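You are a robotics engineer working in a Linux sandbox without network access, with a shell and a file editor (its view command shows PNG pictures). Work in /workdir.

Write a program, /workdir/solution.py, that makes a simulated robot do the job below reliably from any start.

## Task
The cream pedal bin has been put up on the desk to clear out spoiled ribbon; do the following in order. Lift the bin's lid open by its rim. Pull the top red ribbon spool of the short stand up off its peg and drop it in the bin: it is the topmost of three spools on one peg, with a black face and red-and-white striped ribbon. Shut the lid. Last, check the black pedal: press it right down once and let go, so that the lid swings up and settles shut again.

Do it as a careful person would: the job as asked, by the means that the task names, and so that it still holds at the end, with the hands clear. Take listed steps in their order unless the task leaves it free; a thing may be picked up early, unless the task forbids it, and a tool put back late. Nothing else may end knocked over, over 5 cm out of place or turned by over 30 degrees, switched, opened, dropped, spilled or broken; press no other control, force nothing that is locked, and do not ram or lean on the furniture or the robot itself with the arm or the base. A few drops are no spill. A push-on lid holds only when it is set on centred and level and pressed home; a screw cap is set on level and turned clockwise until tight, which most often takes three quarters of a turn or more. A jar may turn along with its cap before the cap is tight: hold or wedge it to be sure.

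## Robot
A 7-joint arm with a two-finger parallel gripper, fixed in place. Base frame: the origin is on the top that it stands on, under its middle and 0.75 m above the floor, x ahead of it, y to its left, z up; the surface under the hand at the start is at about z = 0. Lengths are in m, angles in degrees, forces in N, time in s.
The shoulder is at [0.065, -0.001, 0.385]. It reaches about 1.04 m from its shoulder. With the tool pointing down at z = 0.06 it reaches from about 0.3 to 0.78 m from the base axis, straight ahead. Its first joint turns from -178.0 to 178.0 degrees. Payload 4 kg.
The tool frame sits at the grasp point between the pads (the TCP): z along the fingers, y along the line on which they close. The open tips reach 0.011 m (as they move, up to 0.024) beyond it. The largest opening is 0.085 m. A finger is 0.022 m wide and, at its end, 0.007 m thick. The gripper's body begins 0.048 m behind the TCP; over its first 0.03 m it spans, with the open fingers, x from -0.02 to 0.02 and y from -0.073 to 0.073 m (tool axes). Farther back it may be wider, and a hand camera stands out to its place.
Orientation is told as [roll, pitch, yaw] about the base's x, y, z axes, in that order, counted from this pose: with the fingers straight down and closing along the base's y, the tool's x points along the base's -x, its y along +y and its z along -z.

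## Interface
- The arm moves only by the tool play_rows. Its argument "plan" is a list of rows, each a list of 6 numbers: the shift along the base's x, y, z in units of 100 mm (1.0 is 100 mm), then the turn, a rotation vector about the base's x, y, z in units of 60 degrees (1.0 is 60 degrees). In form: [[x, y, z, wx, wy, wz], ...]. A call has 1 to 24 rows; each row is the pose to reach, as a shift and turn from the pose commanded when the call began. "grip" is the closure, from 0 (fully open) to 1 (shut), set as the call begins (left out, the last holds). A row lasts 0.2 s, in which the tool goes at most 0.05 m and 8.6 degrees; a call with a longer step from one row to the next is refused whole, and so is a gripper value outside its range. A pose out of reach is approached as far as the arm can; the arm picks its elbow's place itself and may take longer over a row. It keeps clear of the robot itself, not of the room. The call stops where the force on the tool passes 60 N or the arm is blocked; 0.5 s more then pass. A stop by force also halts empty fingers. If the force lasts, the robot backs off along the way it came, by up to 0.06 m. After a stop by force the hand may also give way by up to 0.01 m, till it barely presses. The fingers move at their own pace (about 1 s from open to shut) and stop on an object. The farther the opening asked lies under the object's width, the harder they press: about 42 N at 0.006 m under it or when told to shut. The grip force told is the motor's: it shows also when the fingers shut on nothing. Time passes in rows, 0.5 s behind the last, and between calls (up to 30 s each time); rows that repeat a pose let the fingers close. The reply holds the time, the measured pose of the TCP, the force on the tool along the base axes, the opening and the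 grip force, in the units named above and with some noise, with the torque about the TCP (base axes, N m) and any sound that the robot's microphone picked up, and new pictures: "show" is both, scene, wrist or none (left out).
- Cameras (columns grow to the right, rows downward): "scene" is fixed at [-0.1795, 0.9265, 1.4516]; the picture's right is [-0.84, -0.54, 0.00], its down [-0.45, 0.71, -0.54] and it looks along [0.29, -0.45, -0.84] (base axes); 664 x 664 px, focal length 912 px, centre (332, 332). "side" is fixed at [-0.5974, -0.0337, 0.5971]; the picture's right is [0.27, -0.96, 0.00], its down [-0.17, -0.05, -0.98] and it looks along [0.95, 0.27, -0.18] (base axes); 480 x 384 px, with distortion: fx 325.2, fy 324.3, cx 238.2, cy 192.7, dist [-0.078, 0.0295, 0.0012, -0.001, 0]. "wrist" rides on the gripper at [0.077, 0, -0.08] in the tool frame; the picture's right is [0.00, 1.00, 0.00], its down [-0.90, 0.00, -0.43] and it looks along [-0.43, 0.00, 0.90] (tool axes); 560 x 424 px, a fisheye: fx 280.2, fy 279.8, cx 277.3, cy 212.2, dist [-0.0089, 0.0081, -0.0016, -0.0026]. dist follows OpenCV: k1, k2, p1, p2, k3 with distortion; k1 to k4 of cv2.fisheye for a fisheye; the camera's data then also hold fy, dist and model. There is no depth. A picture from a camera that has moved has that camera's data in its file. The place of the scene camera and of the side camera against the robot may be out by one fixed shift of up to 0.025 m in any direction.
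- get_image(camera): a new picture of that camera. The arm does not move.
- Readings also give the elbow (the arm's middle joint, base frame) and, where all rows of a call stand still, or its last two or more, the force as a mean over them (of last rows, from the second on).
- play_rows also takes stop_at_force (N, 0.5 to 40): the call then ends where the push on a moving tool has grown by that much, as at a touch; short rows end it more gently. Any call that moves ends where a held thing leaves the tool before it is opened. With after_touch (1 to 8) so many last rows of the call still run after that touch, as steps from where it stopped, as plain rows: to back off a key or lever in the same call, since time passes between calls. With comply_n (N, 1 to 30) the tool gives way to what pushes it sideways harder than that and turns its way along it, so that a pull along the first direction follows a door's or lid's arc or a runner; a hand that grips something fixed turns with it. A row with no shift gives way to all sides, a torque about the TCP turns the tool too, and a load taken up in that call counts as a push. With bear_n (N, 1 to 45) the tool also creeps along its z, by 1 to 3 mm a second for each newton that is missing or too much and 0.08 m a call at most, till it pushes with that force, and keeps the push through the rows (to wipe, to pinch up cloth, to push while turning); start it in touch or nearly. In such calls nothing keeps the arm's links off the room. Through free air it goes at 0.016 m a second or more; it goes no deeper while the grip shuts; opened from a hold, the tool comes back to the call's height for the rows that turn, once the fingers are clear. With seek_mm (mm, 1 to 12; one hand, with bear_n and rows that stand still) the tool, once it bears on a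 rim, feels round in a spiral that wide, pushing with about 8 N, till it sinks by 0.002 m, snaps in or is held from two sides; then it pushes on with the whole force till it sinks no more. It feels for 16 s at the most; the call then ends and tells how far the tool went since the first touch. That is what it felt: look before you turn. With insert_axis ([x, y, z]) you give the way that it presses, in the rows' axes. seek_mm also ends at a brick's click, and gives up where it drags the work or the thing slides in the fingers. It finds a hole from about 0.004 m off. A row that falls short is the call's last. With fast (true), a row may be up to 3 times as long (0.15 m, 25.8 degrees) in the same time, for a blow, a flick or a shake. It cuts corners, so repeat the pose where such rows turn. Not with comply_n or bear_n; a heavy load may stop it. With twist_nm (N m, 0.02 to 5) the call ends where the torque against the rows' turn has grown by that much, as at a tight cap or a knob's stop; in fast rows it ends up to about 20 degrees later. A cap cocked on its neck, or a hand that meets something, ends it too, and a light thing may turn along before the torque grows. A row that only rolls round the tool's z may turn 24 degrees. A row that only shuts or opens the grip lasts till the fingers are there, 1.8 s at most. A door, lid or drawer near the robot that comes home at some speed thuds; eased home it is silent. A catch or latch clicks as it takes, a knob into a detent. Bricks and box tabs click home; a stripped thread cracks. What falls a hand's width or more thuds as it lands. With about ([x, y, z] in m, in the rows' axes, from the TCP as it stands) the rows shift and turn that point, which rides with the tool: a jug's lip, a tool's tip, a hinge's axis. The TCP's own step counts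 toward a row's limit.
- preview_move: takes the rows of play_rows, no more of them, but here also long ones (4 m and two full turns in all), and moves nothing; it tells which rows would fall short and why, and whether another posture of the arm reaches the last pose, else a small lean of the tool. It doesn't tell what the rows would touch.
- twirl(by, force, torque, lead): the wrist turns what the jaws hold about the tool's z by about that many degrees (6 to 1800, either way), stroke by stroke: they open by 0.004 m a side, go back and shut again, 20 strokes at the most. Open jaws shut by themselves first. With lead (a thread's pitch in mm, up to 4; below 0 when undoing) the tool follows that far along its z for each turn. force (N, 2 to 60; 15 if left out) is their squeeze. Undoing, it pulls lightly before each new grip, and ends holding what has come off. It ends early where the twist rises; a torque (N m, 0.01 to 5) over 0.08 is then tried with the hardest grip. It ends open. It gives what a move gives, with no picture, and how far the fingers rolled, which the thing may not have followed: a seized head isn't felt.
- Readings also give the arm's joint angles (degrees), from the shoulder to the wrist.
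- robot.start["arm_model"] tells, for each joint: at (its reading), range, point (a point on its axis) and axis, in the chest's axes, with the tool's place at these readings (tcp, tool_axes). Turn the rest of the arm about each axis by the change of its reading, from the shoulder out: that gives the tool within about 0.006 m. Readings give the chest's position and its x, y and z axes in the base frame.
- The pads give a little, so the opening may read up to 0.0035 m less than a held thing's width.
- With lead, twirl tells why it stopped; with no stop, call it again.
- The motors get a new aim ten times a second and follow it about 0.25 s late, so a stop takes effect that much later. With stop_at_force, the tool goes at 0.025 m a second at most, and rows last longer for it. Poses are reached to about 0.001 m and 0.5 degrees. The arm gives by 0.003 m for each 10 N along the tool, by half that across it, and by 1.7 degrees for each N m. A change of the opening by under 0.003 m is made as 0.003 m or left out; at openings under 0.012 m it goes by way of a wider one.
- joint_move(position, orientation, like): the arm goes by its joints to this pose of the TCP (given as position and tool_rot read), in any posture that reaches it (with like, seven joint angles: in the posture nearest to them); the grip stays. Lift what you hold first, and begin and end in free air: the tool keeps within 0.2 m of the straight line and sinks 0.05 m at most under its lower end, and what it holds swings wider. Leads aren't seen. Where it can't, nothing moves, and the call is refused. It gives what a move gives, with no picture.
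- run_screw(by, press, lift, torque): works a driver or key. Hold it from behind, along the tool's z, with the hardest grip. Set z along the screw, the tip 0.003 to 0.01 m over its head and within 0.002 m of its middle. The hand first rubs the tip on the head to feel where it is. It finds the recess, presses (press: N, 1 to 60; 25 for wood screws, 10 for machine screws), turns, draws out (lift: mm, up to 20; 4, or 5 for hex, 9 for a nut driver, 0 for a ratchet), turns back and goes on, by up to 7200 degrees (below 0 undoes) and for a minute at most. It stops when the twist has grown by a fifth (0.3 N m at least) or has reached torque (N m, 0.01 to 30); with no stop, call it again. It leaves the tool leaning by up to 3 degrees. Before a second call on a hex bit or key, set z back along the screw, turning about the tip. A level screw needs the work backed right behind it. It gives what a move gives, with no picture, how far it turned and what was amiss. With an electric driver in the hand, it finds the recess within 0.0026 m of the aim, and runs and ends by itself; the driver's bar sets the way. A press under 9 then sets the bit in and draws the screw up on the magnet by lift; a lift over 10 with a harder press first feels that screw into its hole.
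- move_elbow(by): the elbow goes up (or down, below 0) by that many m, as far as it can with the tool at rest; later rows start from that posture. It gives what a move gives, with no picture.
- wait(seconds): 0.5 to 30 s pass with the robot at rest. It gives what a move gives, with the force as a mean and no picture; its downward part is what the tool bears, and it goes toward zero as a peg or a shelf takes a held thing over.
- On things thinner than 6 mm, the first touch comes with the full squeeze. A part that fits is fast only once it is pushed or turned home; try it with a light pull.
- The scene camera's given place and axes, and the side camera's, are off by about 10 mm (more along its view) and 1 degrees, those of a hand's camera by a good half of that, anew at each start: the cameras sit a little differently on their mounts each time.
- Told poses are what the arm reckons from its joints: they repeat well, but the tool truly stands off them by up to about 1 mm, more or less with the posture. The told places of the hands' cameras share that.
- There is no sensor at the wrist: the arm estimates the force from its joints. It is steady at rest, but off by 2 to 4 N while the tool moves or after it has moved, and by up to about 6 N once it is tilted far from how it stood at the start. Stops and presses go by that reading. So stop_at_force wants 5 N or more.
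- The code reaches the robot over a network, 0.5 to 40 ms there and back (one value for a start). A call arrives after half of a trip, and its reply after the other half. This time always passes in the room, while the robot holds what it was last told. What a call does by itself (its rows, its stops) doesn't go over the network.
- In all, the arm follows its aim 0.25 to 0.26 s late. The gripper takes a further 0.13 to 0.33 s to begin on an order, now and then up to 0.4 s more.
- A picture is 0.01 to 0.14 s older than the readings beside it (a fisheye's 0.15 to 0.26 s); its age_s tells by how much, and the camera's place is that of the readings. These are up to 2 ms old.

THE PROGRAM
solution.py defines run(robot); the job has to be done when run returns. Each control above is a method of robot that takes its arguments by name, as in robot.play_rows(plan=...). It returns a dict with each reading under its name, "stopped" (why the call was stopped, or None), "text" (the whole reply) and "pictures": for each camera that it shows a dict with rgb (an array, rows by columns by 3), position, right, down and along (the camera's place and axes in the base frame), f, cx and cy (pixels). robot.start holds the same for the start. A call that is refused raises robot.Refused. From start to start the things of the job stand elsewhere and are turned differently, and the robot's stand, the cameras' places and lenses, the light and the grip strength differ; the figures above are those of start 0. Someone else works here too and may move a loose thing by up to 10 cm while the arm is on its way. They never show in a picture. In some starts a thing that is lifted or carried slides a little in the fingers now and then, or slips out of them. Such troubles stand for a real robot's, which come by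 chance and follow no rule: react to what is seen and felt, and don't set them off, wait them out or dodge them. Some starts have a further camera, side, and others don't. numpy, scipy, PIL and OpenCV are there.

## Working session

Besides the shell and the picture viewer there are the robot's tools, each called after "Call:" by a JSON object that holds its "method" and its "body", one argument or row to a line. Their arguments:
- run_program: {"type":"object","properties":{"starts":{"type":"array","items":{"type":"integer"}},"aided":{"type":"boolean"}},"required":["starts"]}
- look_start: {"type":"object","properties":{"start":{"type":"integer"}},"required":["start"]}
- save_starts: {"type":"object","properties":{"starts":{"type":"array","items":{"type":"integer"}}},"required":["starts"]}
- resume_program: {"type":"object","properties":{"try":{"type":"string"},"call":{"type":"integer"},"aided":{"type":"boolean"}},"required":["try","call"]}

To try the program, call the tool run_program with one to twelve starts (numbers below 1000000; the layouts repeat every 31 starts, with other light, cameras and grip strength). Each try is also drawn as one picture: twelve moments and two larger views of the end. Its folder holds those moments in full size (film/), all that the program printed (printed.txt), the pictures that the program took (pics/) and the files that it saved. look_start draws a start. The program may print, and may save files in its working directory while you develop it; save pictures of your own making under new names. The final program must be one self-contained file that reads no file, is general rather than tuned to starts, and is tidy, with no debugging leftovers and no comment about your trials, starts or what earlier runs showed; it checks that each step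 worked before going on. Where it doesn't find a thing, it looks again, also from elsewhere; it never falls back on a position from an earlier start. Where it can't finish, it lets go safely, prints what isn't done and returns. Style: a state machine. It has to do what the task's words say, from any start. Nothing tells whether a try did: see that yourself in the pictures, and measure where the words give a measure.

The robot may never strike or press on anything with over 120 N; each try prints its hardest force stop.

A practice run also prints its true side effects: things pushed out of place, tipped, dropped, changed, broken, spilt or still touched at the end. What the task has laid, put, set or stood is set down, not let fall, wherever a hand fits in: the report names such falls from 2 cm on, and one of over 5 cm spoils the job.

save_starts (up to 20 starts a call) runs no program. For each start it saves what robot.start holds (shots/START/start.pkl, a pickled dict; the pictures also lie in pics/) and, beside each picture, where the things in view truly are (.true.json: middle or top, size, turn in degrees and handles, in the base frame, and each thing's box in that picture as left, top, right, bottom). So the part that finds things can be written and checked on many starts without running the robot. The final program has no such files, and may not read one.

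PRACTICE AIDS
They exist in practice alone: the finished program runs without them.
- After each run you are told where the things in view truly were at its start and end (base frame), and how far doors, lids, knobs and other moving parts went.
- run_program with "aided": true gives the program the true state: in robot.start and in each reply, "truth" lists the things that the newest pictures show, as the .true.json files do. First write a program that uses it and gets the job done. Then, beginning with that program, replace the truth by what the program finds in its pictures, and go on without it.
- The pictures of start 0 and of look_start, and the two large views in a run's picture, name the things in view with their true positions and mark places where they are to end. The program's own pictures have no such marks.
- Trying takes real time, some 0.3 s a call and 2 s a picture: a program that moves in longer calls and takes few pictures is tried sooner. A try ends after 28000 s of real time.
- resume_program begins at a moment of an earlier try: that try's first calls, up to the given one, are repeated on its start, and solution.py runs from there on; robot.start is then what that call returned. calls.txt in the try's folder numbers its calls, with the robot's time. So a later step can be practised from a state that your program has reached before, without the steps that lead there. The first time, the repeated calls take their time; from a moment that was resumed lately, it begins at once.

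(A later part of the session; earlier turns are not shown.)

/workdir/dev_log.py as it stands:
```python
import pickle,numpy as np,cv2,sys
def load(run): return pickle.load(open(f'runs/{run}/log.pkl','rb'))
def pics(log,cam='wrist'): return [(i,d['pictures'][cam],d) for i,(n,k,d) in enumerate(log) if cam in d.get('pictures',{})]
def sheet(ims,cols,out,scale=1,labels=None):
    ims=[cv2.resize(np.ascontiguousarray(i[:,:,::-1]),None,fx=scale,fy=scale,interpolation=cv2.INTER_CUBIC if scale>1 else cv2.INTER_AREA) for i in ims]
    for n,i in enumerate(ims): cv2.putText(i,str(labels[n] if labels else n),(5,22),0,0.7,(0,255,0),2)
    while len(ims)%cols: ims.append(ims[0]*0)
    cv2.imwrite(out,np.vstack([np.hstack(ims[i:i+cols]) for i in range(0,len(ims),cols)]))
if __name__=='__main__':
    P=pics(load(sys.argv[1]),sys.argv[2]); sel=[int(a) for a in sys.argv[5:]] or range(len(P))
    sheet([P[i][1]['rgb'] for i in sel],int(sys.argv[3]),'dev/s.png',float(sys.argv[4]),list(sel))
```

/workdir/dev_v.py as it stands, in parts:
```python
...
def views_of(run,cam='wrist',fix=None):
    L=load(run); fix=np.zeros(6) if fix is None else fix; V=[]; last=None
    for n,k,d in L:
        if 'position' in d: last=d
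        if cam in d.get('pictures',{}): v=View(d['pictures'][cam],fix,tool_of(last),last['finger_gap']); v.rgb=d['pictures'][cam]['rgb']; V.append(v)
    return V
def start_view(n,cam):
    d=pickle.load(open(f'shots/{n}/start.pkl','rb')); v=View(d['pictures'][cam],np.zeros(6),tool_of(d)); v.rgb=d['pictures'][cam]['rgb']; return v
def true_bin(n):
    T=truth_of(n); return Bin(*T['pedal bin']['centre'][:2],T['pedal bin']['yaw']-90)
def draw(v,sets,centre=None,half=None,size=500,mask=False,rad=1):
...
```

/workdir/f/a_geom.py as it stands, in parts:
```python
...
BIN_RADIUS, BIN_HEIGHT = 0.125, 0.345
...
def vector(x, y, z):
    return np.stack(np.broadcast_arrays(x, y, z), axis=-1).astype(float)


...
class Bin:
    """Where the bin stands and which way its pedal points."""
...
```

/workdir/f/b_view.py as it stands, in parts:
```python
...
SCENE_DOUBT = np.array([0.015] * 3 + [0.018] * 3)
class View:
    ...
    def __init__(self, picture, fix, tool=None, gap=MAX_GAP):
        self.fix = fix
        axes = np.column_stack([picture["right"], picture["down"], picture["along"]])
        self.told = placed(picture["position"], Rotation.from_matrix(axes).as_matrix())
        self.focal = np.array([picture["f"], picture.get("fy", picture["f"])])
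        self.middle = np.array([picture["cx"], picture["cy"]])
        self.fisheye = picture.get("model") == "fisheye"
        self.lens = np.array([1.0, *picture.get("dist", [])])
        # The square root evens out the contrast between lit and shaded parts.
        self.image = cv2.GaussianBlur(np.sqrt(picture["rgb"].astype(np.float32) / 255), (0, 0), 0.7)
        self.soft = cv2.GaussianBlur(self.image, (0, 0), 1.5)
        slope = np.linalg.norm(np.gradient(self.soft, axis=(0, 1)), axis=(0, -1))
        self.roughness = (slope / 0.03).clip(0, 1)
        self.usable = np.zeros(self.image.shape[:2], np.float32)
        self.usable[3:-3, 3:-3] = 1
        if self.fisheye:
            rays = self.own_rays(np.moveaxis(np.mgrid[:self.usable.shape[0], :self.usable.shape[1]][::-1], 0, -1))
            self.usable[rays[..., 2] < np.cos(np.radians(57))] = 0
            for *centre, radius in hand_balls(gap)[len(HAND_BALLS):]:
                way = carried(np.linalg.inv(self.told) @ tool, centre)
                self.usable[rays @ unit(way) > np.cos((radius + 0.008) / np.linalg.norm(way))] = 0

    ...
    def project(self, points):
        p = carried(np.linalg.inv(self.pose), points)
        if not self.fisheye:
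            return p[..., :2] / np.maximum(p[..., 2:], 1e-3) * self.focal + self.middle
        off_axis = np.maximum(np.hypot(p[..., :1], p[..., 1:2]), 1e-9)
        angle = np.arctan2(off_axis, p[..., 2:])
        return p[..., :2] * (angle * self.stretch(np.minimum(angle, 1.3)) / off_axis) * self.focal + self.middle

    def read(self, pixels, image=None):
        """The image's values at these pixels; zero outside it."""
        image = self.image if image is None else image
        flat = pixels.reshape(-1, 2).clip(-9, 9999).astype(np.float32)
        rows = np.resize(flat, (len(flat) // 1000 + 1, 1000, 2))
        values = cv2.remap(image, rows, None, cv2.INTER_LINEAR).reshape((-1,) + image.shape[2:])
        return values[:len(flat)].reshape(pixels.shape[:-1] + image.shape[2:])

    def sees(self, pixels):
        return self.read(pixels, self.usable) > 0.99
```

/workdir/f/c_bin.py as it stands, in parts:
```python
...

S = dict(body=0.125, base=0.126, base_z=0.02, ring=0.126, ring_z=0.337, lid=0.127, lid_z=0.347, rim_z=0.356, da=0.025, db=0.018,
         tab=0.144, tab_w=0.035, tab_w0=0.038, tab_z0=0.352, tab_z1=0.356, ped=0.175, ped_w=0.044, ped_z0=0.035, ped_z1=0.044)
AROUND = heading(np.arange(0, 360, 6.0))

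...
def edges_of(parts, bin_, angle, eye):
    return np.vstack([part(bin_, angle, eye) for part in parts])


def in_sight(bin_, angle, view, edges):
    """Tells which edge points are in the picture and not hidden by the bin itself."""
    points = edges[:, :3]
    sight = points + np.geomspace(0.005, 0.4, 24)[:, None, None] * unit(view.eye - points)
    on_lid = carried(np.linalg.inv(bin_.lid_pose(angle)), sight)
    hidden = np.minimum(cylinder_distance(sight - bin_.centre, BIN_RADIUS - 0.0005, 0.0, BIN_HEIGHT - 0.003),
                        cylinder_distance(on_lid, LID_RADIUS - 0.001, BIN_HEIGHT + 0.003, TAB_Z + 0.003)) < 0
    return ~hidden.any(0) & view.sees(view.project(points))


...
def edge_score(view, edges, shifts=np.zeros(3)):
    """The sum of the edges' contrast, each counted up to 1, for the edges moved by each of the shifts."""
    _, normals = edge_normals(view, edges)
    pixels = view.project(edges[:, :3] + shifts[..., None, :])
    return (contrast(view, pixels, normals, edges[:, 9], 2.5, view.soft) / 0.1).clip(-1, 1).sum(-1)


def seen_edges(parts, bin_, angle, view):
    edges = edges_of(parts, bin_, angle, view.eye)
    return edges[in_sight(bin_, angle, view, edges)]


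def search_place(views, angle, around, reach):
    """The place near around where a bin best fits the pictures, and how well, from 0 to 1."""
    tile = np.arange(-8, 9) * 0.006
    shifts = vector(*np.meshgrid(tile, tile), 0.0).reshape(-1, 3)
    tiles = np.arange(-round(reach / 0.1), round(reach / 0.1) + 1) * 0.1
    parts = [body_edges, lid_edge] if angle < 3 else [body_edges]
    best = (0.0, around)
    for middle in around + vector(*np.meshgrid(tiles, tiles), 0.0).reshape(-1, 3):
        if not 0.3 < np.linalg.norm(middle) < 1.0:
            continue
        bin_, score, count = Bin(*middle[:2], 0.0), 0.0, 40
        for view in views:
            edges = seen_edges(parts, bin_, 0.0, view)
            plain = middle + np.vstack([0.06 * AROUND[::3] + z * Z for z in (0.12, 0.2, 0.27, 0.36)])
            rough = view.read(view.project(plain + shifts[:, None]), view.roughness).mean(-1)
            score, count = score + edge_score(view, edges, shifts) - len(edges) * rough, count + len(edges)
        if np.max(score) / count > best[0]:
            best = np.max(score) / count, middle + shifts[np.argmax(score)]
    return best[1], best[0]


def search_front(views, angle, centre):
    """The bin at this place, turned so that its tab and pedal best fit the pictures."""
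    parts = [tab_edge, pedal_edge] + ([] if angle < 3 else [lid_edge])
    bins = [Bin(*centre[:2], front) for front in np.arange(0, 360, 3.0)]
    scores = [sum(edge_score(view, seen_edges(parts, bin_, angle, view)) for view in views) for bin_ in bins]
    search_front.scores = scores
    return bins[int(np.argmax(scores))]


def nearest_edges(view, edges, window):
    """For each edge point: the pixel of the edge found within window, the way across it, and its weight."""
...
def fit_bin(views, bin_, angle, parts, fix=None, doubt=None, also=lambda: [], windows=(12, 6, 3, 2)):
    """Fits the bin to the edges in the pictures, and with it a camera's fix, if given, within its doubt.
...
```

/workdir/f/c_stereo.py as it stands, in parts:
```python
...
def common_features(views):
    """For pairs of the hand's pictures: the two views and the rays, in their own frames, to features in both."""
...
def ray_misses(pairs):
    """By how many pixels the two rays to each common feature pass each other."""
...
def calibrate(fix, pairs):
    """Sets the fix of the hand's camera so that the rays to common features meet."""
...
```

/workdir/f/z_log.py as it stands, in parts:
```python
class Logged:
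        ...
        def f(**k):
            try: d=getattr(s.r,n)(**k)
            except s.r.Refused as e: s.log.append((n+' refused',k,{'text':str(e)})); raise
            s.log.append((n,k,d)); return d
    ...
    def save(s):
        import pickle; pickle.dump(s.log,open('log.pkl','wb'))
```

View /tmp/o.png

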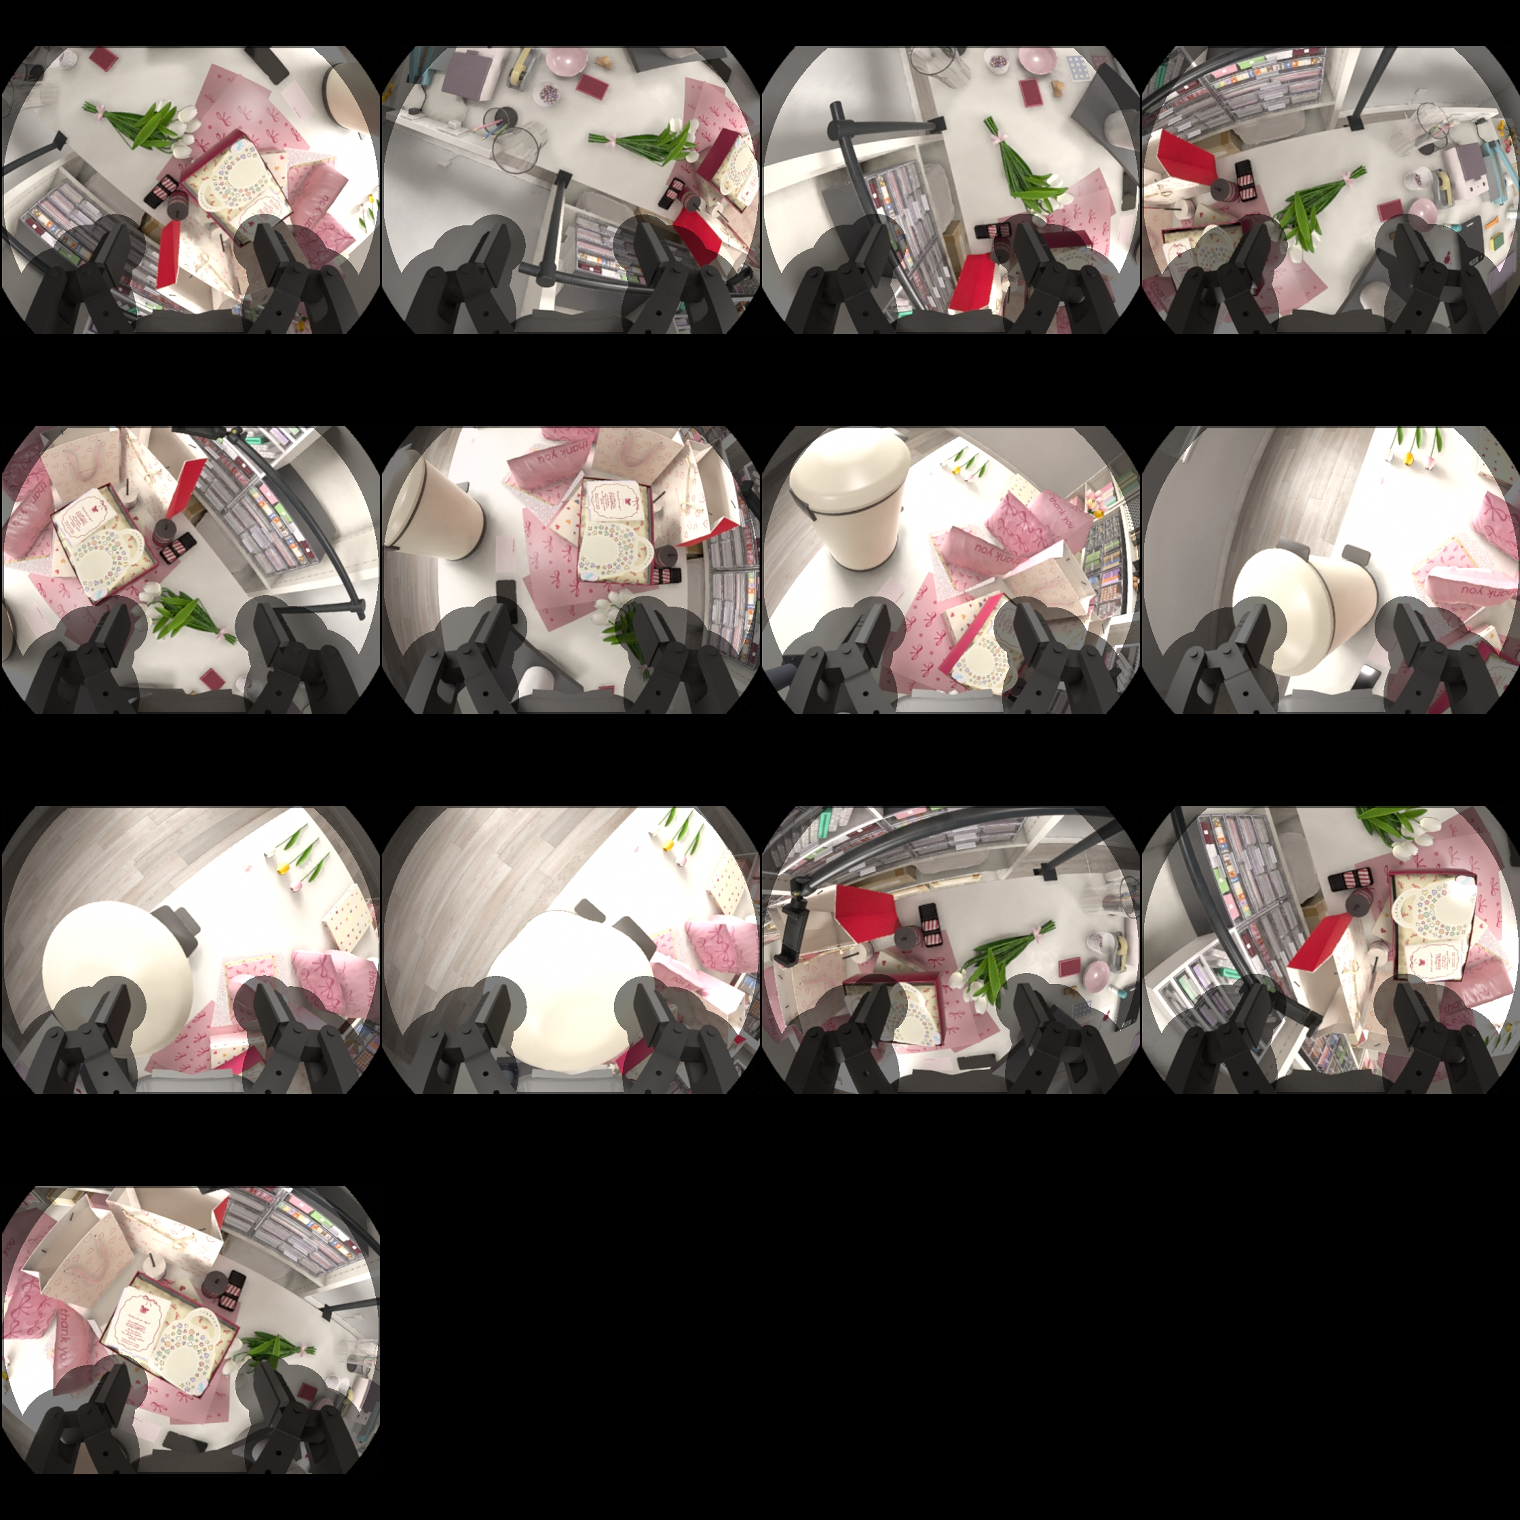

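```bash
cd /workdir && export OMP_NUM_THREADS=1; cat > /tmp/s.py <<'E'
exec(open('dev_v.py').read())
ims=[]
for n in list(range(31))+[31,32,33,35,36]:
    v=start_view(n,'scene'); im=cv2.resize(v.rgb,(250,250),interpolation=cv2.INTER_AREA).copy(); cv2.putText(im,str(n),(3,18),0,0.6,(0,255,0),2); ims.append(im)
cv2.imwrite('/tmp/o.png',np.vstack([np.hstack(ims[i:i+6]) for i in range(0,len(ims),6)])[...,::-1])
E
python3 /tmp/s.py
```

```text
(no output)
```

View /tmp/o.png

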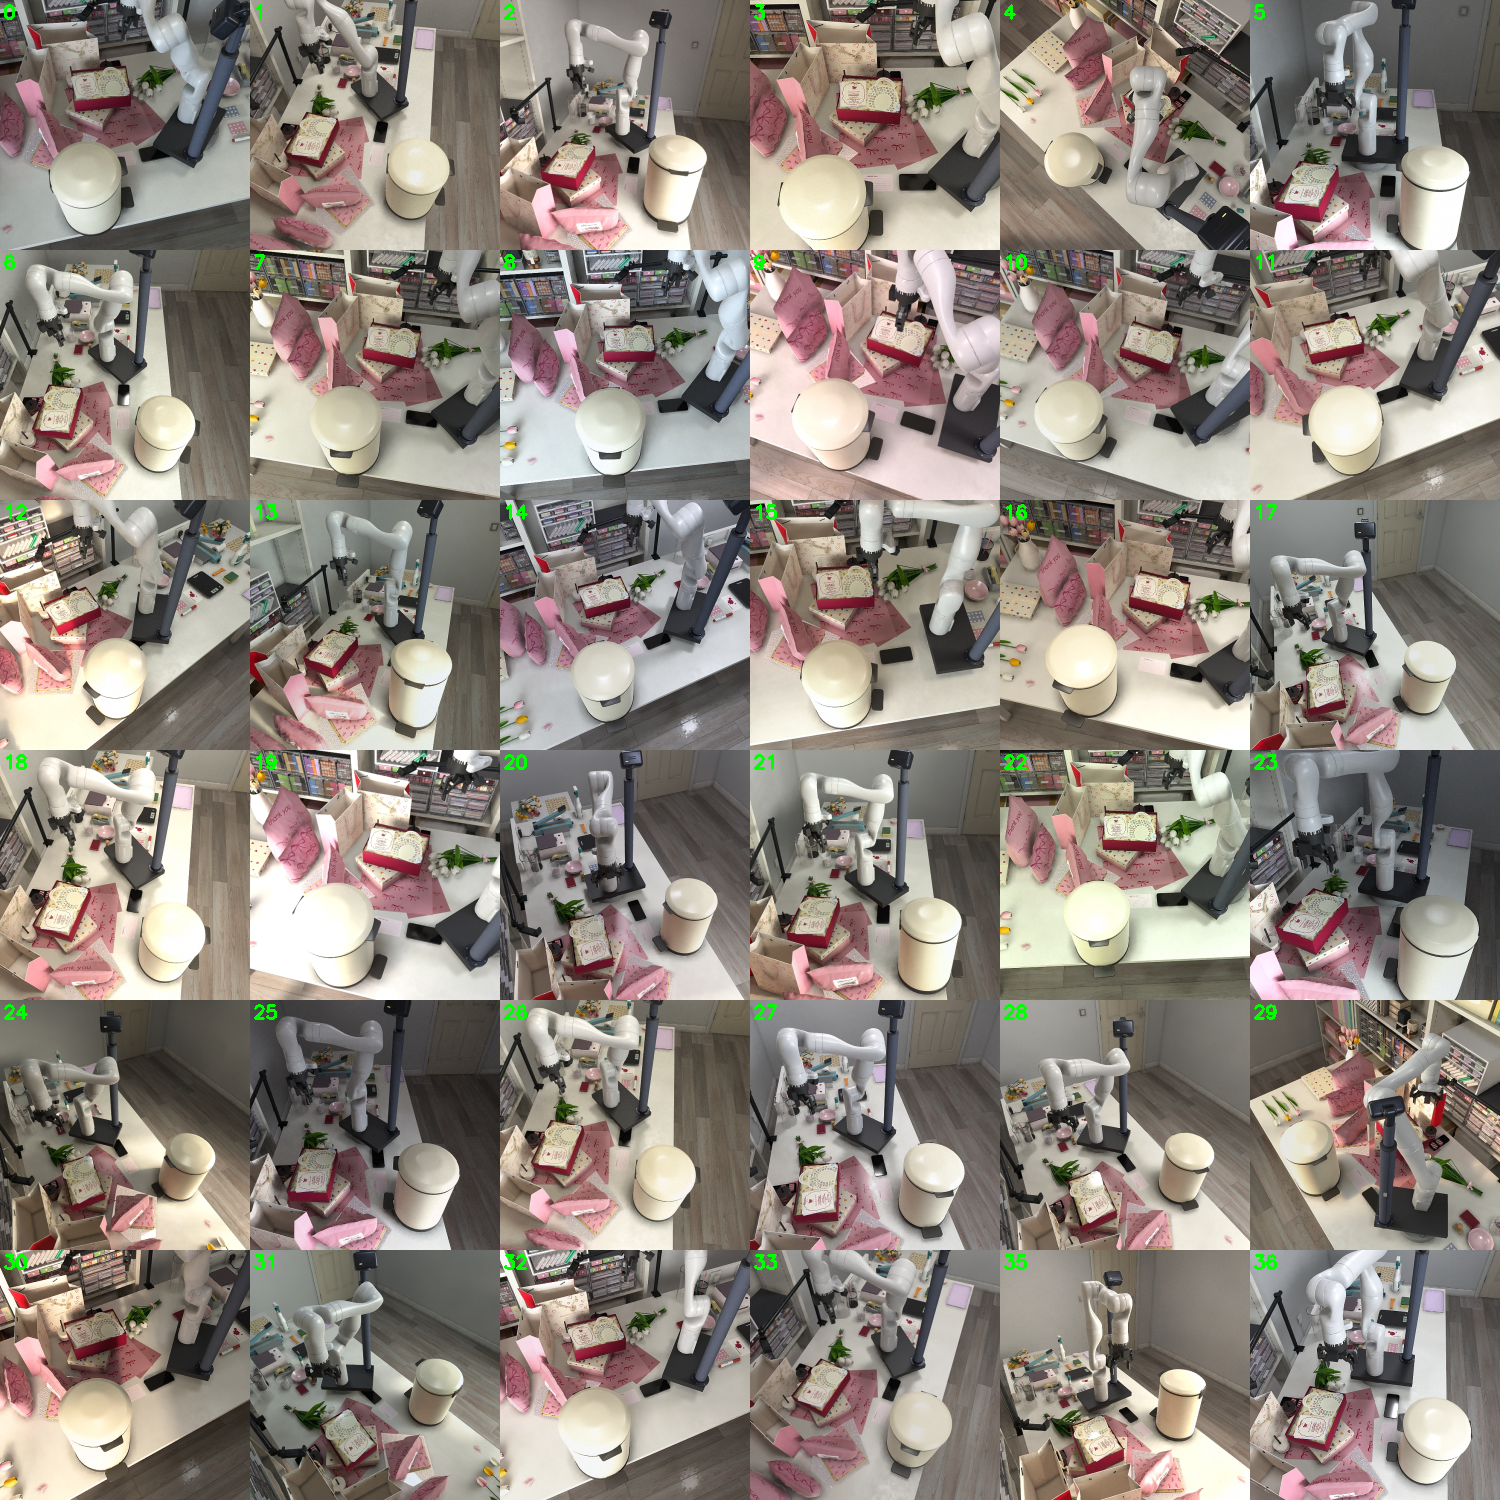

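```bash
cd /workdir && export OMP_NUM_THREADS=1; python3 - <<'E'
import re
s=open('f/c_bin.py').read()
a=s.index('def search_place'); b=s.index('def search_front')
s=s[:a]+'''def plainness(view, centres):
    """How smooth and pale the picture is where bins at these places would be, from 0 to 1."""
    inside = np.vstack([radius * AROUND[::3] + z * Z for radius, z in ((0.07, 0.12), (0.07, 0.22), (0.05, 0.37), (0.1, 0.36))])
    pixels = view.project(inside + centres[..., None, :])
    seen = view.sees(pixels)
    return np.sum(view.read(pixels, view.plain) * seen, axis=-1) / (seen.sum(-1) + 5)


def likely_places(views, angle, around, reach):
    """Places near around where a bin fits the pictures, the best first."""
    tile = np.arange(-8, 9) * 0.006
    shifts = vector(*np.meshgrid(tile, tile), 0.0).reshape(-1, 3)
    tiles = np.arange(-round(reach / 0.1), round(reach / 0.1) + 1) * 0.1
    parts = [body_edges, lid_edge] if angle < 3 else [body_edges]
    found = []
    for middle in around + vector(*np.meshgrid(tiles, tiles), 0.0).reshape(-1, 3):
        if 0.3 < np.linalg.norm(middle) < 1.0:
            edges = [seen_edges(parts, Bin(*middle[:2], 0.0), 0.0, view) for view in views]
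            score = sum(edge_score(view, each, shifts) * plainness(view, middle + shifts) ** 3
                        for view, each in zip(views, edges)) / (sum(map(len, edges)) + 40)
            found.append((score.max(), middle + shifts[score.argmax()]))
    likely_places.s = sorted(f[0] for f in found)[::-1]
    return [place for _, place in sorted(found, key=lambda each: -each[0])]


'''+s[b:]
open('f/c_bin.py','w').write(s)
s=open('f/b_view.py').read()
s=s.replace('''        self.roughness = (slope / 0.03).clip(0, 1)
''','''        pale = self.soft.min(-1) / np.percentile(self.soft.min(-1), 90)
        self.plain = ((1.2 - slope / 0.03).clip(0, 1) * (4 * pale - 2.2).clip(0, 1)).astype(np.float32)
''')
open('f/b_view.py','w').write(s)
E
cat > /tmp/t1.py <<'E'
exec(open('dev_v.py').read())
for n in list(range(34))+[35,36]:
    v=start_view(n,'scene'); B=true_bin(n); t=time.time()
    C=likely_places([v],0,np.zeros(3),1.0); out=''
    for c,s in list(zip(C,likely_places.s))[:4]:
        v.fix[:]=0; b,sh=fit_bin([v],Bin(*c[:2],0),0,[body_edges,lid_edge],v.fix,SCENE_DOUBT)
        out+='%.2f d%3d>%3d sh%.2f p%.2f | '%(s,np.linalg.norm(c-B.centre)*1000,np.linalg.norm(b.centre-B.centre)*1000,sh,plainness(v,b.centre))
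    print('%2d'%n,out,'%.1fs'%(time.time()-t))
E
python3 /tmp/t1.py
```

```text
 0 0.35 d 10> 20 sh0.87 p0.91 | 0.10 d248>253 sh0.30 p0.86 | 0.09 d251>236 sh0.27 p0.93 | 0.09 d 60>106 sh0.22 p0.80 |  1.4s
 1 0.24 d 39> 18 sh0.81 p0.87 | 0.11 d316>313 sh0.31 p0.84 | 0.11 d315>314 sh0.32 p0.86 | 0.09 d196>295 sh0.21 p0.90 |  1.8s
 2 0.20 d 17> 50 sh0.75 p0.83 | 0.10 d1504>1395 sh0.43 p0.78 | 0.10 d1365>1257 sh0.34 p0.73 | 0.10 d1380>1244 sh0.39 p0.73 |  1.9s
 3 0.17 d324>324 sh0.22 p0.90 | 0.16 d 46> 35 sh0.83 p0.90 | 0.11 d 92>115 sh0.26 p0.83 | 0.11 d270>343 sh0.23 p0.75 |  1.3s
 4 0.18 d 12> 10 sh0.78 p0.90 | 0.12 d607>624 sh0.37 p0.87 | 0.10 d324>323 sh0.21 p0.88 | 0.09 d635>621 sh0.36 p0.87 |  1.5s
 5 0.34 d 18> 19 sh0.85 p0.89 | 0.12 d 93> 85 sh0.29 p0.87 | 0.08 d273>218 sh0.36 p0.78 | 0.07 d274>220 sh0.28 p0.79 |  1.8s
 6 0.28 d 27> 12 sh0.89 p0.88 | 0.11 d 25> 13 sh0.89 p0.88 | 0.10 d346>344 sh0.41 p0.84 | 0.09 d252>252 sh0.30 p0.77 |  2.1s
 7 0.20 d 24> 20 sh0.78 p0.88 | 0.08 d244>306 sh0.26 p0.86 | 0.07 d102> 65 sh0.19 p0.78 | 0.06 d283>289 sh0.28 p0.75 |  1.7s
 8 0.23 d 28> 29 sh0.84 p0.88 | 0.09 d245>304 sh0.29 p0.81 | 0.09 d1390>1231 sh0.29 p0.79 | 0.09 d281>281 sh0.28 p0.87 |  1.9s
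 9 0.22 d 19> 19 sh0.81 p0.89 | 0.09 d324>307 sh0.11 p0.85 | 0.08 d421>424 sh0.15 p0.87 | 0.07 d 63>157 sh0.35 p0.83 |  1.6s
10 0.20 d 34> 27 sh0.81 p0.89 | 0.10 d 24> 26 sh0.81 p0.89 | 0.09 d313>328 sh0.16 p0.90 | 0.08 d317>311 sh0.18 p0.81 |  1.6s
11 0.28 d 14>  1 sh0.85 p0.90 | 0.17 d 18>  1 sh0.86 p0.89 | 0.13 d240>229 sh0.33 p0.91 | 0.08 d248>272 sh0.25 p0.93 |  1.8s
12 0.19 d 28> 28 sh0.81 p0.92 | 0.16 d 29> 29 sh0.81 p0.92 | 0.11 d278>273 sh0.16 p0.90 | 0.09 d282>294 sh0.23 p0.92 |  2.0s
13 0.22 d  8> 21 sh0.75 p0.82 | 0.09 d273>229 sh0.26 p0.70 | 0.08 d 35> 18 sh0.65 p0.82 | 0.08 d 91> 80 sh0.16 p0.82 |  2.1s
14 0.16 d 14> 21 sh0.85 p0.86 | 0.09 d  8> 21 sh0.84 p0.86 | 0.08 d239>261 sh0.27 p0.87 | 0.07 d597>572 sh0.30 p0.88 |  1.9s
15 0.20 d 20> 10 sh0.84 p0.90 | 0.13 d 21> 10 sh0.84 p0.90 | 0.09 d249>295 sh0.26 p0.85 | 0.09 d240>276 sh0.29 p0.86 |  1.5s
16 0.22 d 42> 19 sh0.83 p0.89 | 0.19 d 38> 19 sh0.82 p0.89 | 0.09 d248>344 sh0.20 p0.88 | 0.07 d334>350 sh0.16 p0.84 |  1.5s
17 0.23 d 11> 33 sh0.85 p0.81 | 0.11 d408>468 sh0.40 p0.83 | 0.10 d 22>  9 sh0.85 p0.81 | 0.08 d321>314 sh0.45 p0.72 |  2.1s
18 0.28 d 28> 23 sh0.84 p0.91 | 0.09 d104>230 sh0.20 p0.91 | 0.09 d1214>1229 sh0.30 p0.76 | 0.09 d 93>237 sh0.22 p0.91 |  1.6s
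19 0.20 d  8>  9 sh0.76 p0.93 | 0.18 d345>348 sh0.25 p0.90 | 0.10 d343>358 sh0.29 p0.90 | 0.10 d286>288 sh0.19 p0.80 |  1.2s
20 0.19 d 31> 30 sh0.83 p0.76 | 0.13 d404>422 sh0.26 p0.89 | 0.11 d397>434 sh0.38 p0.91 | 0.11 d400>429 sh0.28 p0.90 |  1.6s
21 0.23 d 11> 59 sh0.87 p0.84 | 0.12 d 31> 10 sh0.87 p0.85 | 0.10 d 38> 21 sh0.89 p0.84 | 0.09 d1638>1646 sh0.32 p0.76 |  1.7s
22 0.15 d 20> 14 sh0.81 p0.85 | 0.08 d240>265 sh0.30 p0.84 | 0.07 d  7> 16 sh0.80 p0.85 | 0.07 d136> 36 sh0.28 p0.77 |  1.6s
23 0.29 d 35> 18 sh0.81 p0.88 | 0.13 d 19> 19 sh0.82 p0.88 | 0.08 d 82> 96 sh0.20 p0.79 | 0.07 d289>268 sh0.17 p0.83 |  2.0s
24 0.13 d  2> 40 sh0.81 p0.67 | 0.11 d333>350 sh0.37 p0.89 | 0.10 d248>230 sh0.34 p0.88 | 0.10 d261>322 sh0.38 p0.80 |  2.1s
25 0.28 d 35> 52 sh0.90 p0.84 | 0.12 d 20> 29 sh0.89 p0.84 | 0.09 d 64>108 sh0.25 p0.80 | 0.07 d 55>117 sh0.19 p0.79 |  2.1s
26 0.27 d 27>  0 sh0.86 p0.89 | 0.12 d336>321 sh0.40 p0.84 | 0.10 d341>312 sh0.36 p0.82 | 0.09 d1368>1403 sh0.31 p0.75 |  2.1s
27 0.19 d 21> 25 sh0.79 p0.79 | 0.15 d 25> 25 sh0.77 p0.79 | 0.10 d1533>1604 sh0.32 p0.85 | 0.08 d990>890 sh0.36 p0.70 |  2.1s
28 0.17 d 22> 37 sh0.84 p0.74 | 0.13 d 32> 58 sh0.83 p0.74 | 0.12 d452>519 sh0.38 p0.87 | 0.10 d419>428 sh0.44 p0.83 |  2.2s
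29 0.17 d  7> 19 sh0.73 p0.77 | 0.11 d466>458 sh0.22 p0.86 | 0.11 d404>417 sh0.32 p0.84 | 0.10 d 17> 18 sh0.74 p0.77 |  1.8s
30 0.24 d 26>  8 sh0.86 p0.88 | 0.09 d242>294 sh0.20 p0.85 | 0.08 d248>268 sh0.27 p0.84 | 0.07 d243>256 sh0.22 p0.89 |  1.8s
31 0.20 d 24> 30 sh0.90 p0.71 | 0.10 d373>404 sh0.30 p0.87 | 0.09 d264>243 sh0.32 p0.82 | 0.09 d1427>1451 sh0.16 p0.89 |  2.2s
32 0.18 d 10>  6 sh0.77 p0.88 | 0.11 d 12>  6 sh0.79 p0.88 | 0.10 d257>291 sh0.25 p0.84 | 0.07 d241>265 sh0.27 p0.83 |  1.8s
33 0.23 d 23> 20 sh0.81 p0.87 | 0.10 d884>895 sh0.36 p0.72 | 0.09 d296>299 sh0.23 p0.83 | 0.09 d294>298 sh0.24 p0.85 |  2.1s
35 0.26 d 29> 66 sh0.91 p0.74 | 0.24 d 25> 69 sh0.89 p0.74 | 0.12 d503>495 sh0.40 p0.82 | 0.10 d1110>1183 sh0.36 p0.77 |  2.1s
36 0.30 d 21> 17 sh0.85 p0.89 | 0.09 d138>161 sh0.23 p0.84 | 0.09 d 63> 54 sh0.17 p0.86 | 0.09 d136> 60 sh0.28 p0.86 |  2.0s
```

```bash
cd /workdir && export OMP_NUM_THREADS=1; cat > /tmp/t2.py <<'E'
exec(open('dev_v.py').read())
for n in (2,5,12,17,3,9):
    V=views_of(f'012_start{n}'); fix=V[0].fix; B=true_bin(n); t=time.time()
    L=load(f'012_start{n}'); tb=[x for x in L[0][2]['truth'] if x['name']=='pedal bin'][0]; 
    P=common_features(V[:10]); t1=time.time()-t; calibrate(fix,P); m=ray_misses(P)
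    print(n,'pairs',len(P),len(m),'med %.2f'%np.median(np.abs(m)),'in %.2f'%np.mean(np.abs(m)<1),(fix*1000).round(1),'%.1f %.1f'%(t1,time.time()-t))
    W=V[6:10]
    rng=np.random.default_rng(n); c0=B.centre+np.r_[rng.uniform(-.05,.05,2),0]
    C=likely_places(W,0,c0,0.1); b,sh=fit_bin(W,Bin(*C[0][:2],0),0,[body_edges,lid_edge]); b=search_front(W,0,b.centre)
    b,sh=fit_bin(W,b,0,[body_edges,lid_edges,pedal_edge])
    print('   alone',((C[0]-B.centre)[:2]*1000).round(),((b.centre-B.centre)[:2]*1000).round(1),'%.1f'%((b.front-B.front+180)%360-180),'%.2f'%sh,'%.1f'%(time.time()-t))
    b,sh=fit_bin(W,b,0,[body_edges,lid_edges,pedal_edge],fix,WRIST_DOUBT,lambda:ray_misses(P),windows=(4,2,2))
    print('   joint',((b.centre-B.centre)[:2]*1000).round(1),'%.1f'%((b.front-B.front+180)%360-180),'%.2f'%sh,(fix*1000).round(1),'%.1f'%(time.time()-t))
    np.save(f'dev/fix{n}.npy',fix)
E
python3 /tmp/t2.py
```

```text
2 pairs 23 840 med 0.26 in 0.74 [ 1.   0.6 -5.1 -8.5 -9.8  7.6] 0.8 0.9
   alone [0. 4.] [-2.8  2.8] -1.7 0.71 2.0
   joint [-2.9  2.8] -1.7 0.70 [ 0.2  0.6 -5.9 -8.9 -8.4  7.2] 2.8
5 pairs 40 1598 med 0.21 in 0.79 [ 0.2  4.6 15.7 -3.2  3.9 11. ] 0.8 1.0
   alone [1. 1.] [2.1 1.8] -0.9 0.72 2.1
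   joint [2.2 1.5] -1.0 0.74 [ 0.3  4.8 15.1 -3.   3.6 11. ] 3.1
12 pairs 24 629 med 0.33 in 0.69 [ 4.7  1.6 -0.9  0.1 -7.3 -7.8] 0.7 0.8
   alone [-1.  3.] [-3.5  2.2] -1.4 0.71 1.9
   joint [-3.4  2. ] -1.4 0.76 [ 4.2  2.8 -3.1  1.6 -6.7 -8.4] 2.7
17 pairs 29 881 med 0.49 in 0.62 [-0.3  4.5  4.   1.3  1.  -6.5] 0.7 0.9
   alone [-1.  2.] [-2.8  4. ] -0.7 0.74 2.0
   joint [-2.8  4.3] -0.6 0.77 [-0.5  3.8  3.2  0.   1.  -6.7] 2.8
3 pairs 29 889 med 0.32 in 0.66 [ 6.6  2.9  7.9 -5.  -8.   9.3] 0.7 0.9
   alone [1. 4.] [-2.3  3.8] 2.1 0.73 2.1
   joint [-2.5  3.8] 2.1 0.76 [ 6.8  3.2  6.7 -4.7 -8.3  9.4] 2.9
9 pairs 35 1324 med 0.25 in 0.76 [-1.1  3.1 -0.3  8.8 -2.4  5.7] 0.8 0.9
   alone [1. 3.] [-0.3  5. ] 2.4 0.75 2.1
   joint [-0.4  5.2] 2.4 0.74 [-1.2  3.1 -1.2  8.6 -2.2  5.8] 2.9
```

```bash
cd /workdir && export OMP_NUM_THREADS=1; cat > /tmp/t3.py <<'E'
exec(open('dev_v.py').read())
R=[]
parts=[body_edges,lid_edges,pedal_edge]
for n in (2,5,12,17,3,9):
    V=views_of(f'012_start{n}',fix=np.load(f'dev/fix{n}.npy')); P=common_features(V); calibrate(V[0].fix,P)
    B=true_bin(n); W=[v for v in V if len(seen_edges(parts,B,0,v))>25]
    R.append([n,W,P,B,B])
keys=list(S)
for it,window in enumerate((5,3,2,2)):
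    F=[]
    for r in R:
        n,W,P,B,b=r
        b,sh=fit_bin(W,b,0,parts,W[0].fix,WRIST_DOUBT,lambda:ray_misses(P),windows=(window,)); r[4]=b
        f=[]
        for v in W:
            e=edges_of(parts,b,0,v.eye); seen=in_sight(b,0,v,e); f.append((seen,*nearest_edges(v,e[seen],window)))
        F.append(f)
    x0=np.r_[[S[k] for k in keys],np.concatenate([[*r[4].centre[:2],r[4].front] for r in R])]
    def mis(x):
        S.update(zip(keys,x)); out=[]
        for i,(r,f) in enumerate(zip(R,F)):
            b=Bin(*x[len(keys)+3*i:][:3])
            for v,(seen,px,nm,w) in zip(r[1],f):
                out.append(w*np.sum((v.project(edges_of(parts,b,0,v.eye)[seen,:3])-px)*nm,axis=1))
        return np.concatenate(out+[(x-x0)[:len(keys)]/0.003])
    x=least_squares(mis,x0,loss='cauchy',f_scale=window/4,x_scale=np.r_[[0.002]*len(keys),[0.002,0.002,1]*len(R)],max_nfev=6).x
    m=mis(x)
    for i,r in enumerate(R): r[4]=Bin(*x[len(keys)+3*i:][:3])
    print({k:round(float(v),4) for k,v in S.items()},np.median(np.abs(m[m!=0])))
for n,W,P,B,b in R: print(n,len(W),B.centre[:2],round(B.front),((b.centre-B.centre)[:2]*1000).round(1),'%.1f'%((b.front-B.front+180)%360-180),(W[0].fix*1000).round(1)); np.save(f'dev/fix{n}.npy',W[0].fix)
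ims=[]
for i,j in ((0,-3),(0,-2),(1,-3),(2,-3),(4,-4),(5,-3)):
    n,W,P,B,b=R[i]; v=W[j]; ims.append(draw(v,[seen_edges(parts,b,0,v)[:,:3]],b.centre+0.25*Z,0.25,520))
cv2.imwrite('/tmp/o.png',np.vstack([np.hstack(ims[i:i+3]) for i in range(0,len(ims),3)])[...,::-1])
E
python3 /tmp/t3.py
```

```text
{'body': 0.1221, 'base': 0.1233, 'base_z': 0.0261, 'ring': 0.1246, 'ring_z': 0.3394, 'lid': 0.1253, 'lid_z': 0.349, 'rim_z': 0.355, 'da': 0.0299, 'db': 0.0166, 'tab': 0.1449, 'tab_w': 0.0337, 'tab_w0': 0.038, 'tab_z0': 0.3519, 'tab_z1': 0.3553, 'ped': 0.1742, 'ped_w': 0.0466, 'ped_z0': 0.0362, 'ped_z1': 0.0423} 0.2695341636578506
{'body': 0.1226, 'base': 0.1221, 'base_z': 0.0274, 'ring': 0.1243, 'ring_z': 0.3397, 'lid': 0.1248, 'lid_z': 0.3489, 'rim_z': 0.3548, 'da': 0.0318, 'db': 0.0177, 'tab': 0.1447, 'tab_w': 0.0335, 'tab_w0': 0.0379, 'tab_z0': 0.3521, 'tab_z1': 0.3555, 'ped': 0.174, 'ped_w': 0.0466, 'ped_z0': 0.0365, 'ped_z1': 0.0426} 0.20255504914173877
{'body': 0.1225, 'base': 0.1213, 'base_z': 0.0275, 'ring': 0.1242, 'ring_z': 0.3396, 'lid': 0.1249, 'lid_z': 0.3491, 'rim_z': 0.3544, 'da': 0.0503, 'db': 0.0225, 'tab': 0.1447, 'tab_w': 0.0335, 'tab_w0': 0.0378, 'tab_z0': 0.3521, 'tab_z1': 0.3556, 'ped': 0.174, 'ped_w': 0.0465, 'ped_z0': 0.0367, 'ped_z1': 0.0428} 0.18865044245579615
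{'body': 0.1226, 'base': 0.1203, 'base_z': 0.0278, 'ring': 0.1242, 'ring_z': 0.3396, 'lid': 0.1249, 'lid_z': 0.3492, 'rim_z': 0.3543, 'da': 0.0505, 'db': 0.0227, 'tab': 0.1447, 'tab_w': 0.0335, 'tab_w0': 0.0378, 'tab_z0': 0.3521, 'tab_z1': 0.3556, 'ped': 0.174, 'ped_w': 0.0465, 'ped_z0': 0.0368, 'ped_z1': 0.0429} 0.18385093260815788
2 7 [0.192 0.575] 44 [0.1 0.2] -0.3 [  1.4   0.4  -5.9  -9.5 -10.3   7.6]
5 10 [0.483 0.303] -88 [-0.6 -0.2] 0.5 [ 0.1  4.5 15.3 -3.7  4.  11.1]
12 7 [0.157 0.516] 56 [-0.3  0.1] 0.1 [ 4.3  1.7 -2.2 -0.4 -6.5 -7.7]
17 9 [0.201 0.638] -37 [-0.6  0.4] 0.2 [-0.5  4.1  4.5  0.5  1.4 -6.6]
3 10 [0.244 0.59 ] -135 [0.2 0.8] 0.3 [ 6.3  2.2  7.3 -6.1 -7.8  9.8]
9 11 [0.511 0.313] -176 [-0.3  0.9] 0.5 [-1.4  2.7 -0.5  8.1 -2.2  5.8]
```

View /tmp/o.png

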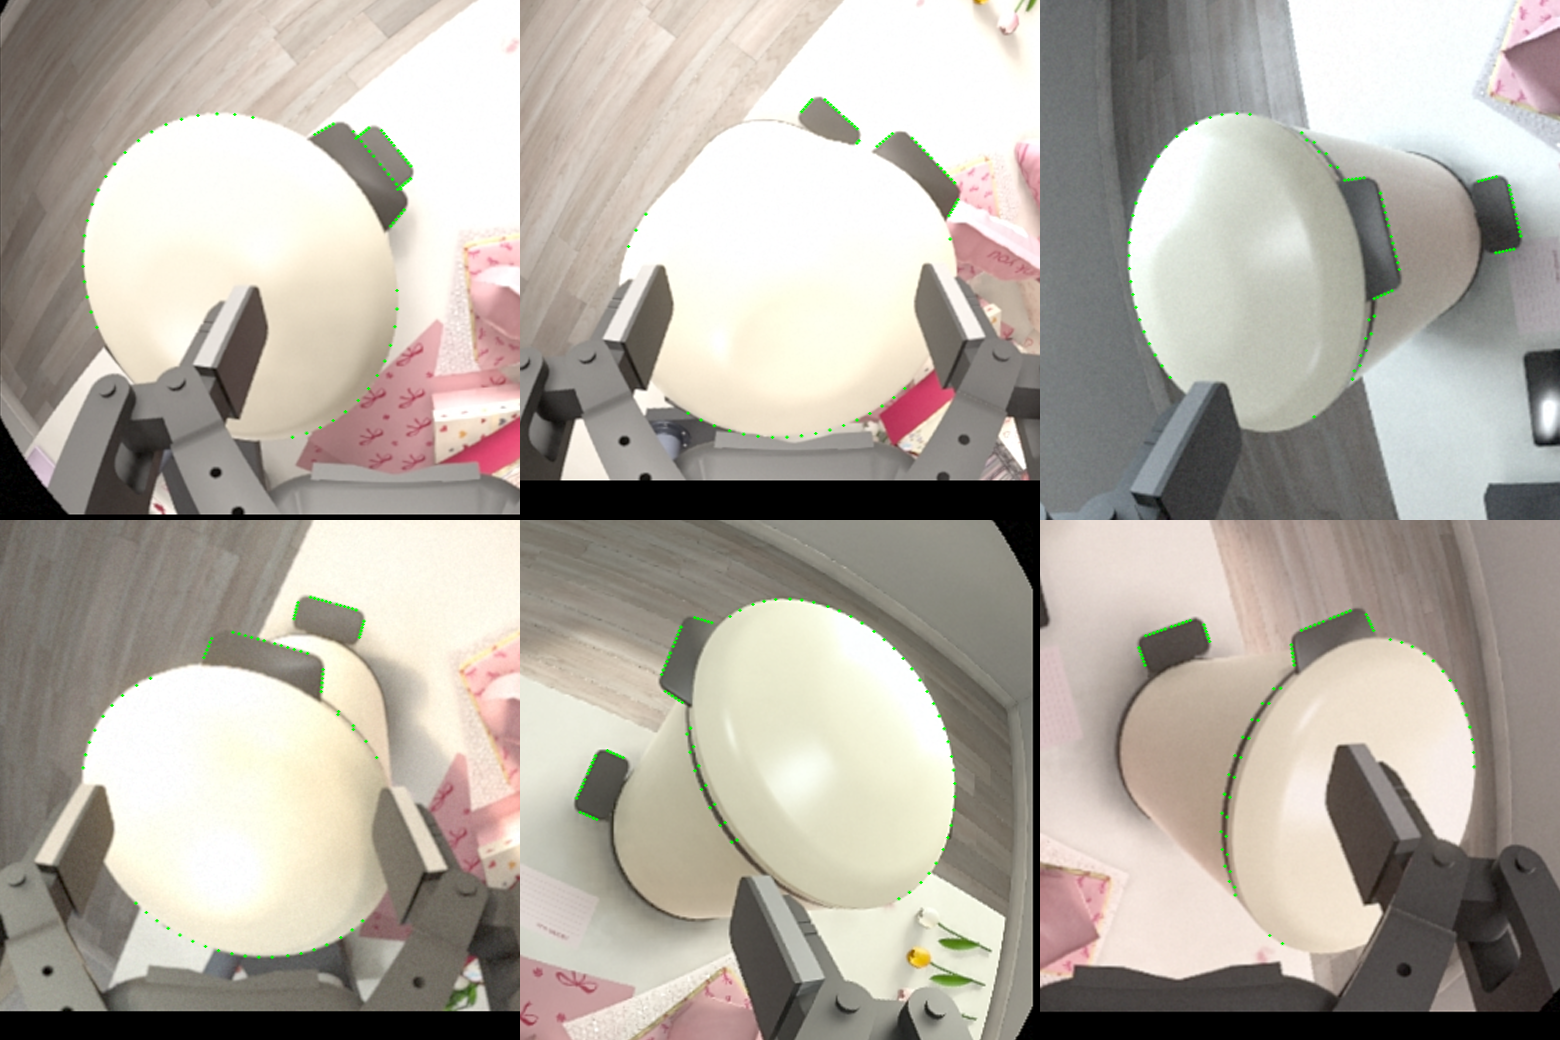

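```bash
cd /workdir && export OMP_NUM_THREADS=1; python3 - <<'E'
s=open('f/c_bin.py').read()
s=s.replace("BIN_RADIUS - 0.0005, 0.0, BIN_HEIGHT - 0.003","S['body'] - 0.001, 0.0, BIN_HEIGHT - 0.003").replace("LID_RADIUS - 0.001, BIN","S['lid'] - 0.001, BIN")
a=s.index('S = dict'); b=s.index('AROUND =')
s=s[:a]+"S = {'body': 0.1226, 'base': 0.1245, 'base_z': 0.02, 'ring': 0.1242, 'ring_z': 0.3396, 'lid': 0.1249, 'lid_z': 0.3492, 'rim_z': 0.3543, 'da': 0.0505, 'db': 0.0227, 'tab': 0.1447, 'tab_w': 0.0335, 'tab_w0': 0.0378, 'tab_z0': 0.3521, 'tab_z1': 0.3556, 'ped': 0.174, 'ped_w': 0.0465, 'ped_z0': 0.0368, 'ped_z1': 0.0429}\n"+s[b:]
open('f/c_bin.py','w').write(s)
E
sed -i 's/((0,-3),(0,-2),(1,-3),(2,-3),(4,-4),(5,-3))/((0,2),(3,-5),(1,-3),(1,3),(4,-4),(5,4))/' /tmp/t3.py; python3 /tmp/t3.py | tail -7
```

```text
{'body': 0.1217, 'base': 0.1228, 'base_z': 0.026, 'ring': 0.1242, 'ring_z': 0.3393, 'lid': 0.1248, 'lid_z': 0.3487, 'rim_z': 0.3542, 'da': 0.052, 'db': 0.0229, 'tab': 0.1446, 'tab_w': 0.0335, 'tab_w0': 0.0377, 'tab_z0': 0.3519, 'tab_z1': 0.3556, 'ped': 0.1739, 'ped_w': 0.0465, 'ped_z0': 0.0364, 'ped_z1': 0.0427} 0.2441753175980807
2 7 [0.192 0.575] 44 [-0.   0.5] -0.4 [  1.3   0.2  -5.8  -9.7 -10.2   7.6]
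5 10 [0.483 0.303] -88 [-0.5 -0.1] 0.4 [ 0.   4.3 15.5 -3.8  4.1 11.1]
12 7 [0.157 0.516] 56 [-0.3  0.2] 0.1 [ 4.4  1.7 -2.  -0.3 -6.7 -7.6]
17 9 [0.201 0.638] -37 [-0.8  0.7] 0.2 [-0.7  3.9  4.7  0.2  1.6 -6.7]
3 10 [0.244 0.59 ] -135 [-0.  1.] 0.4 [ 6.4  2.1  7.6 -6.1 -7.9  9.8]
9 11 [0.511 0.313] -176 [-0.5  1.3] 0.6 [-1.3  2.7 -0.3  8.2 -2.3  5.8]
```

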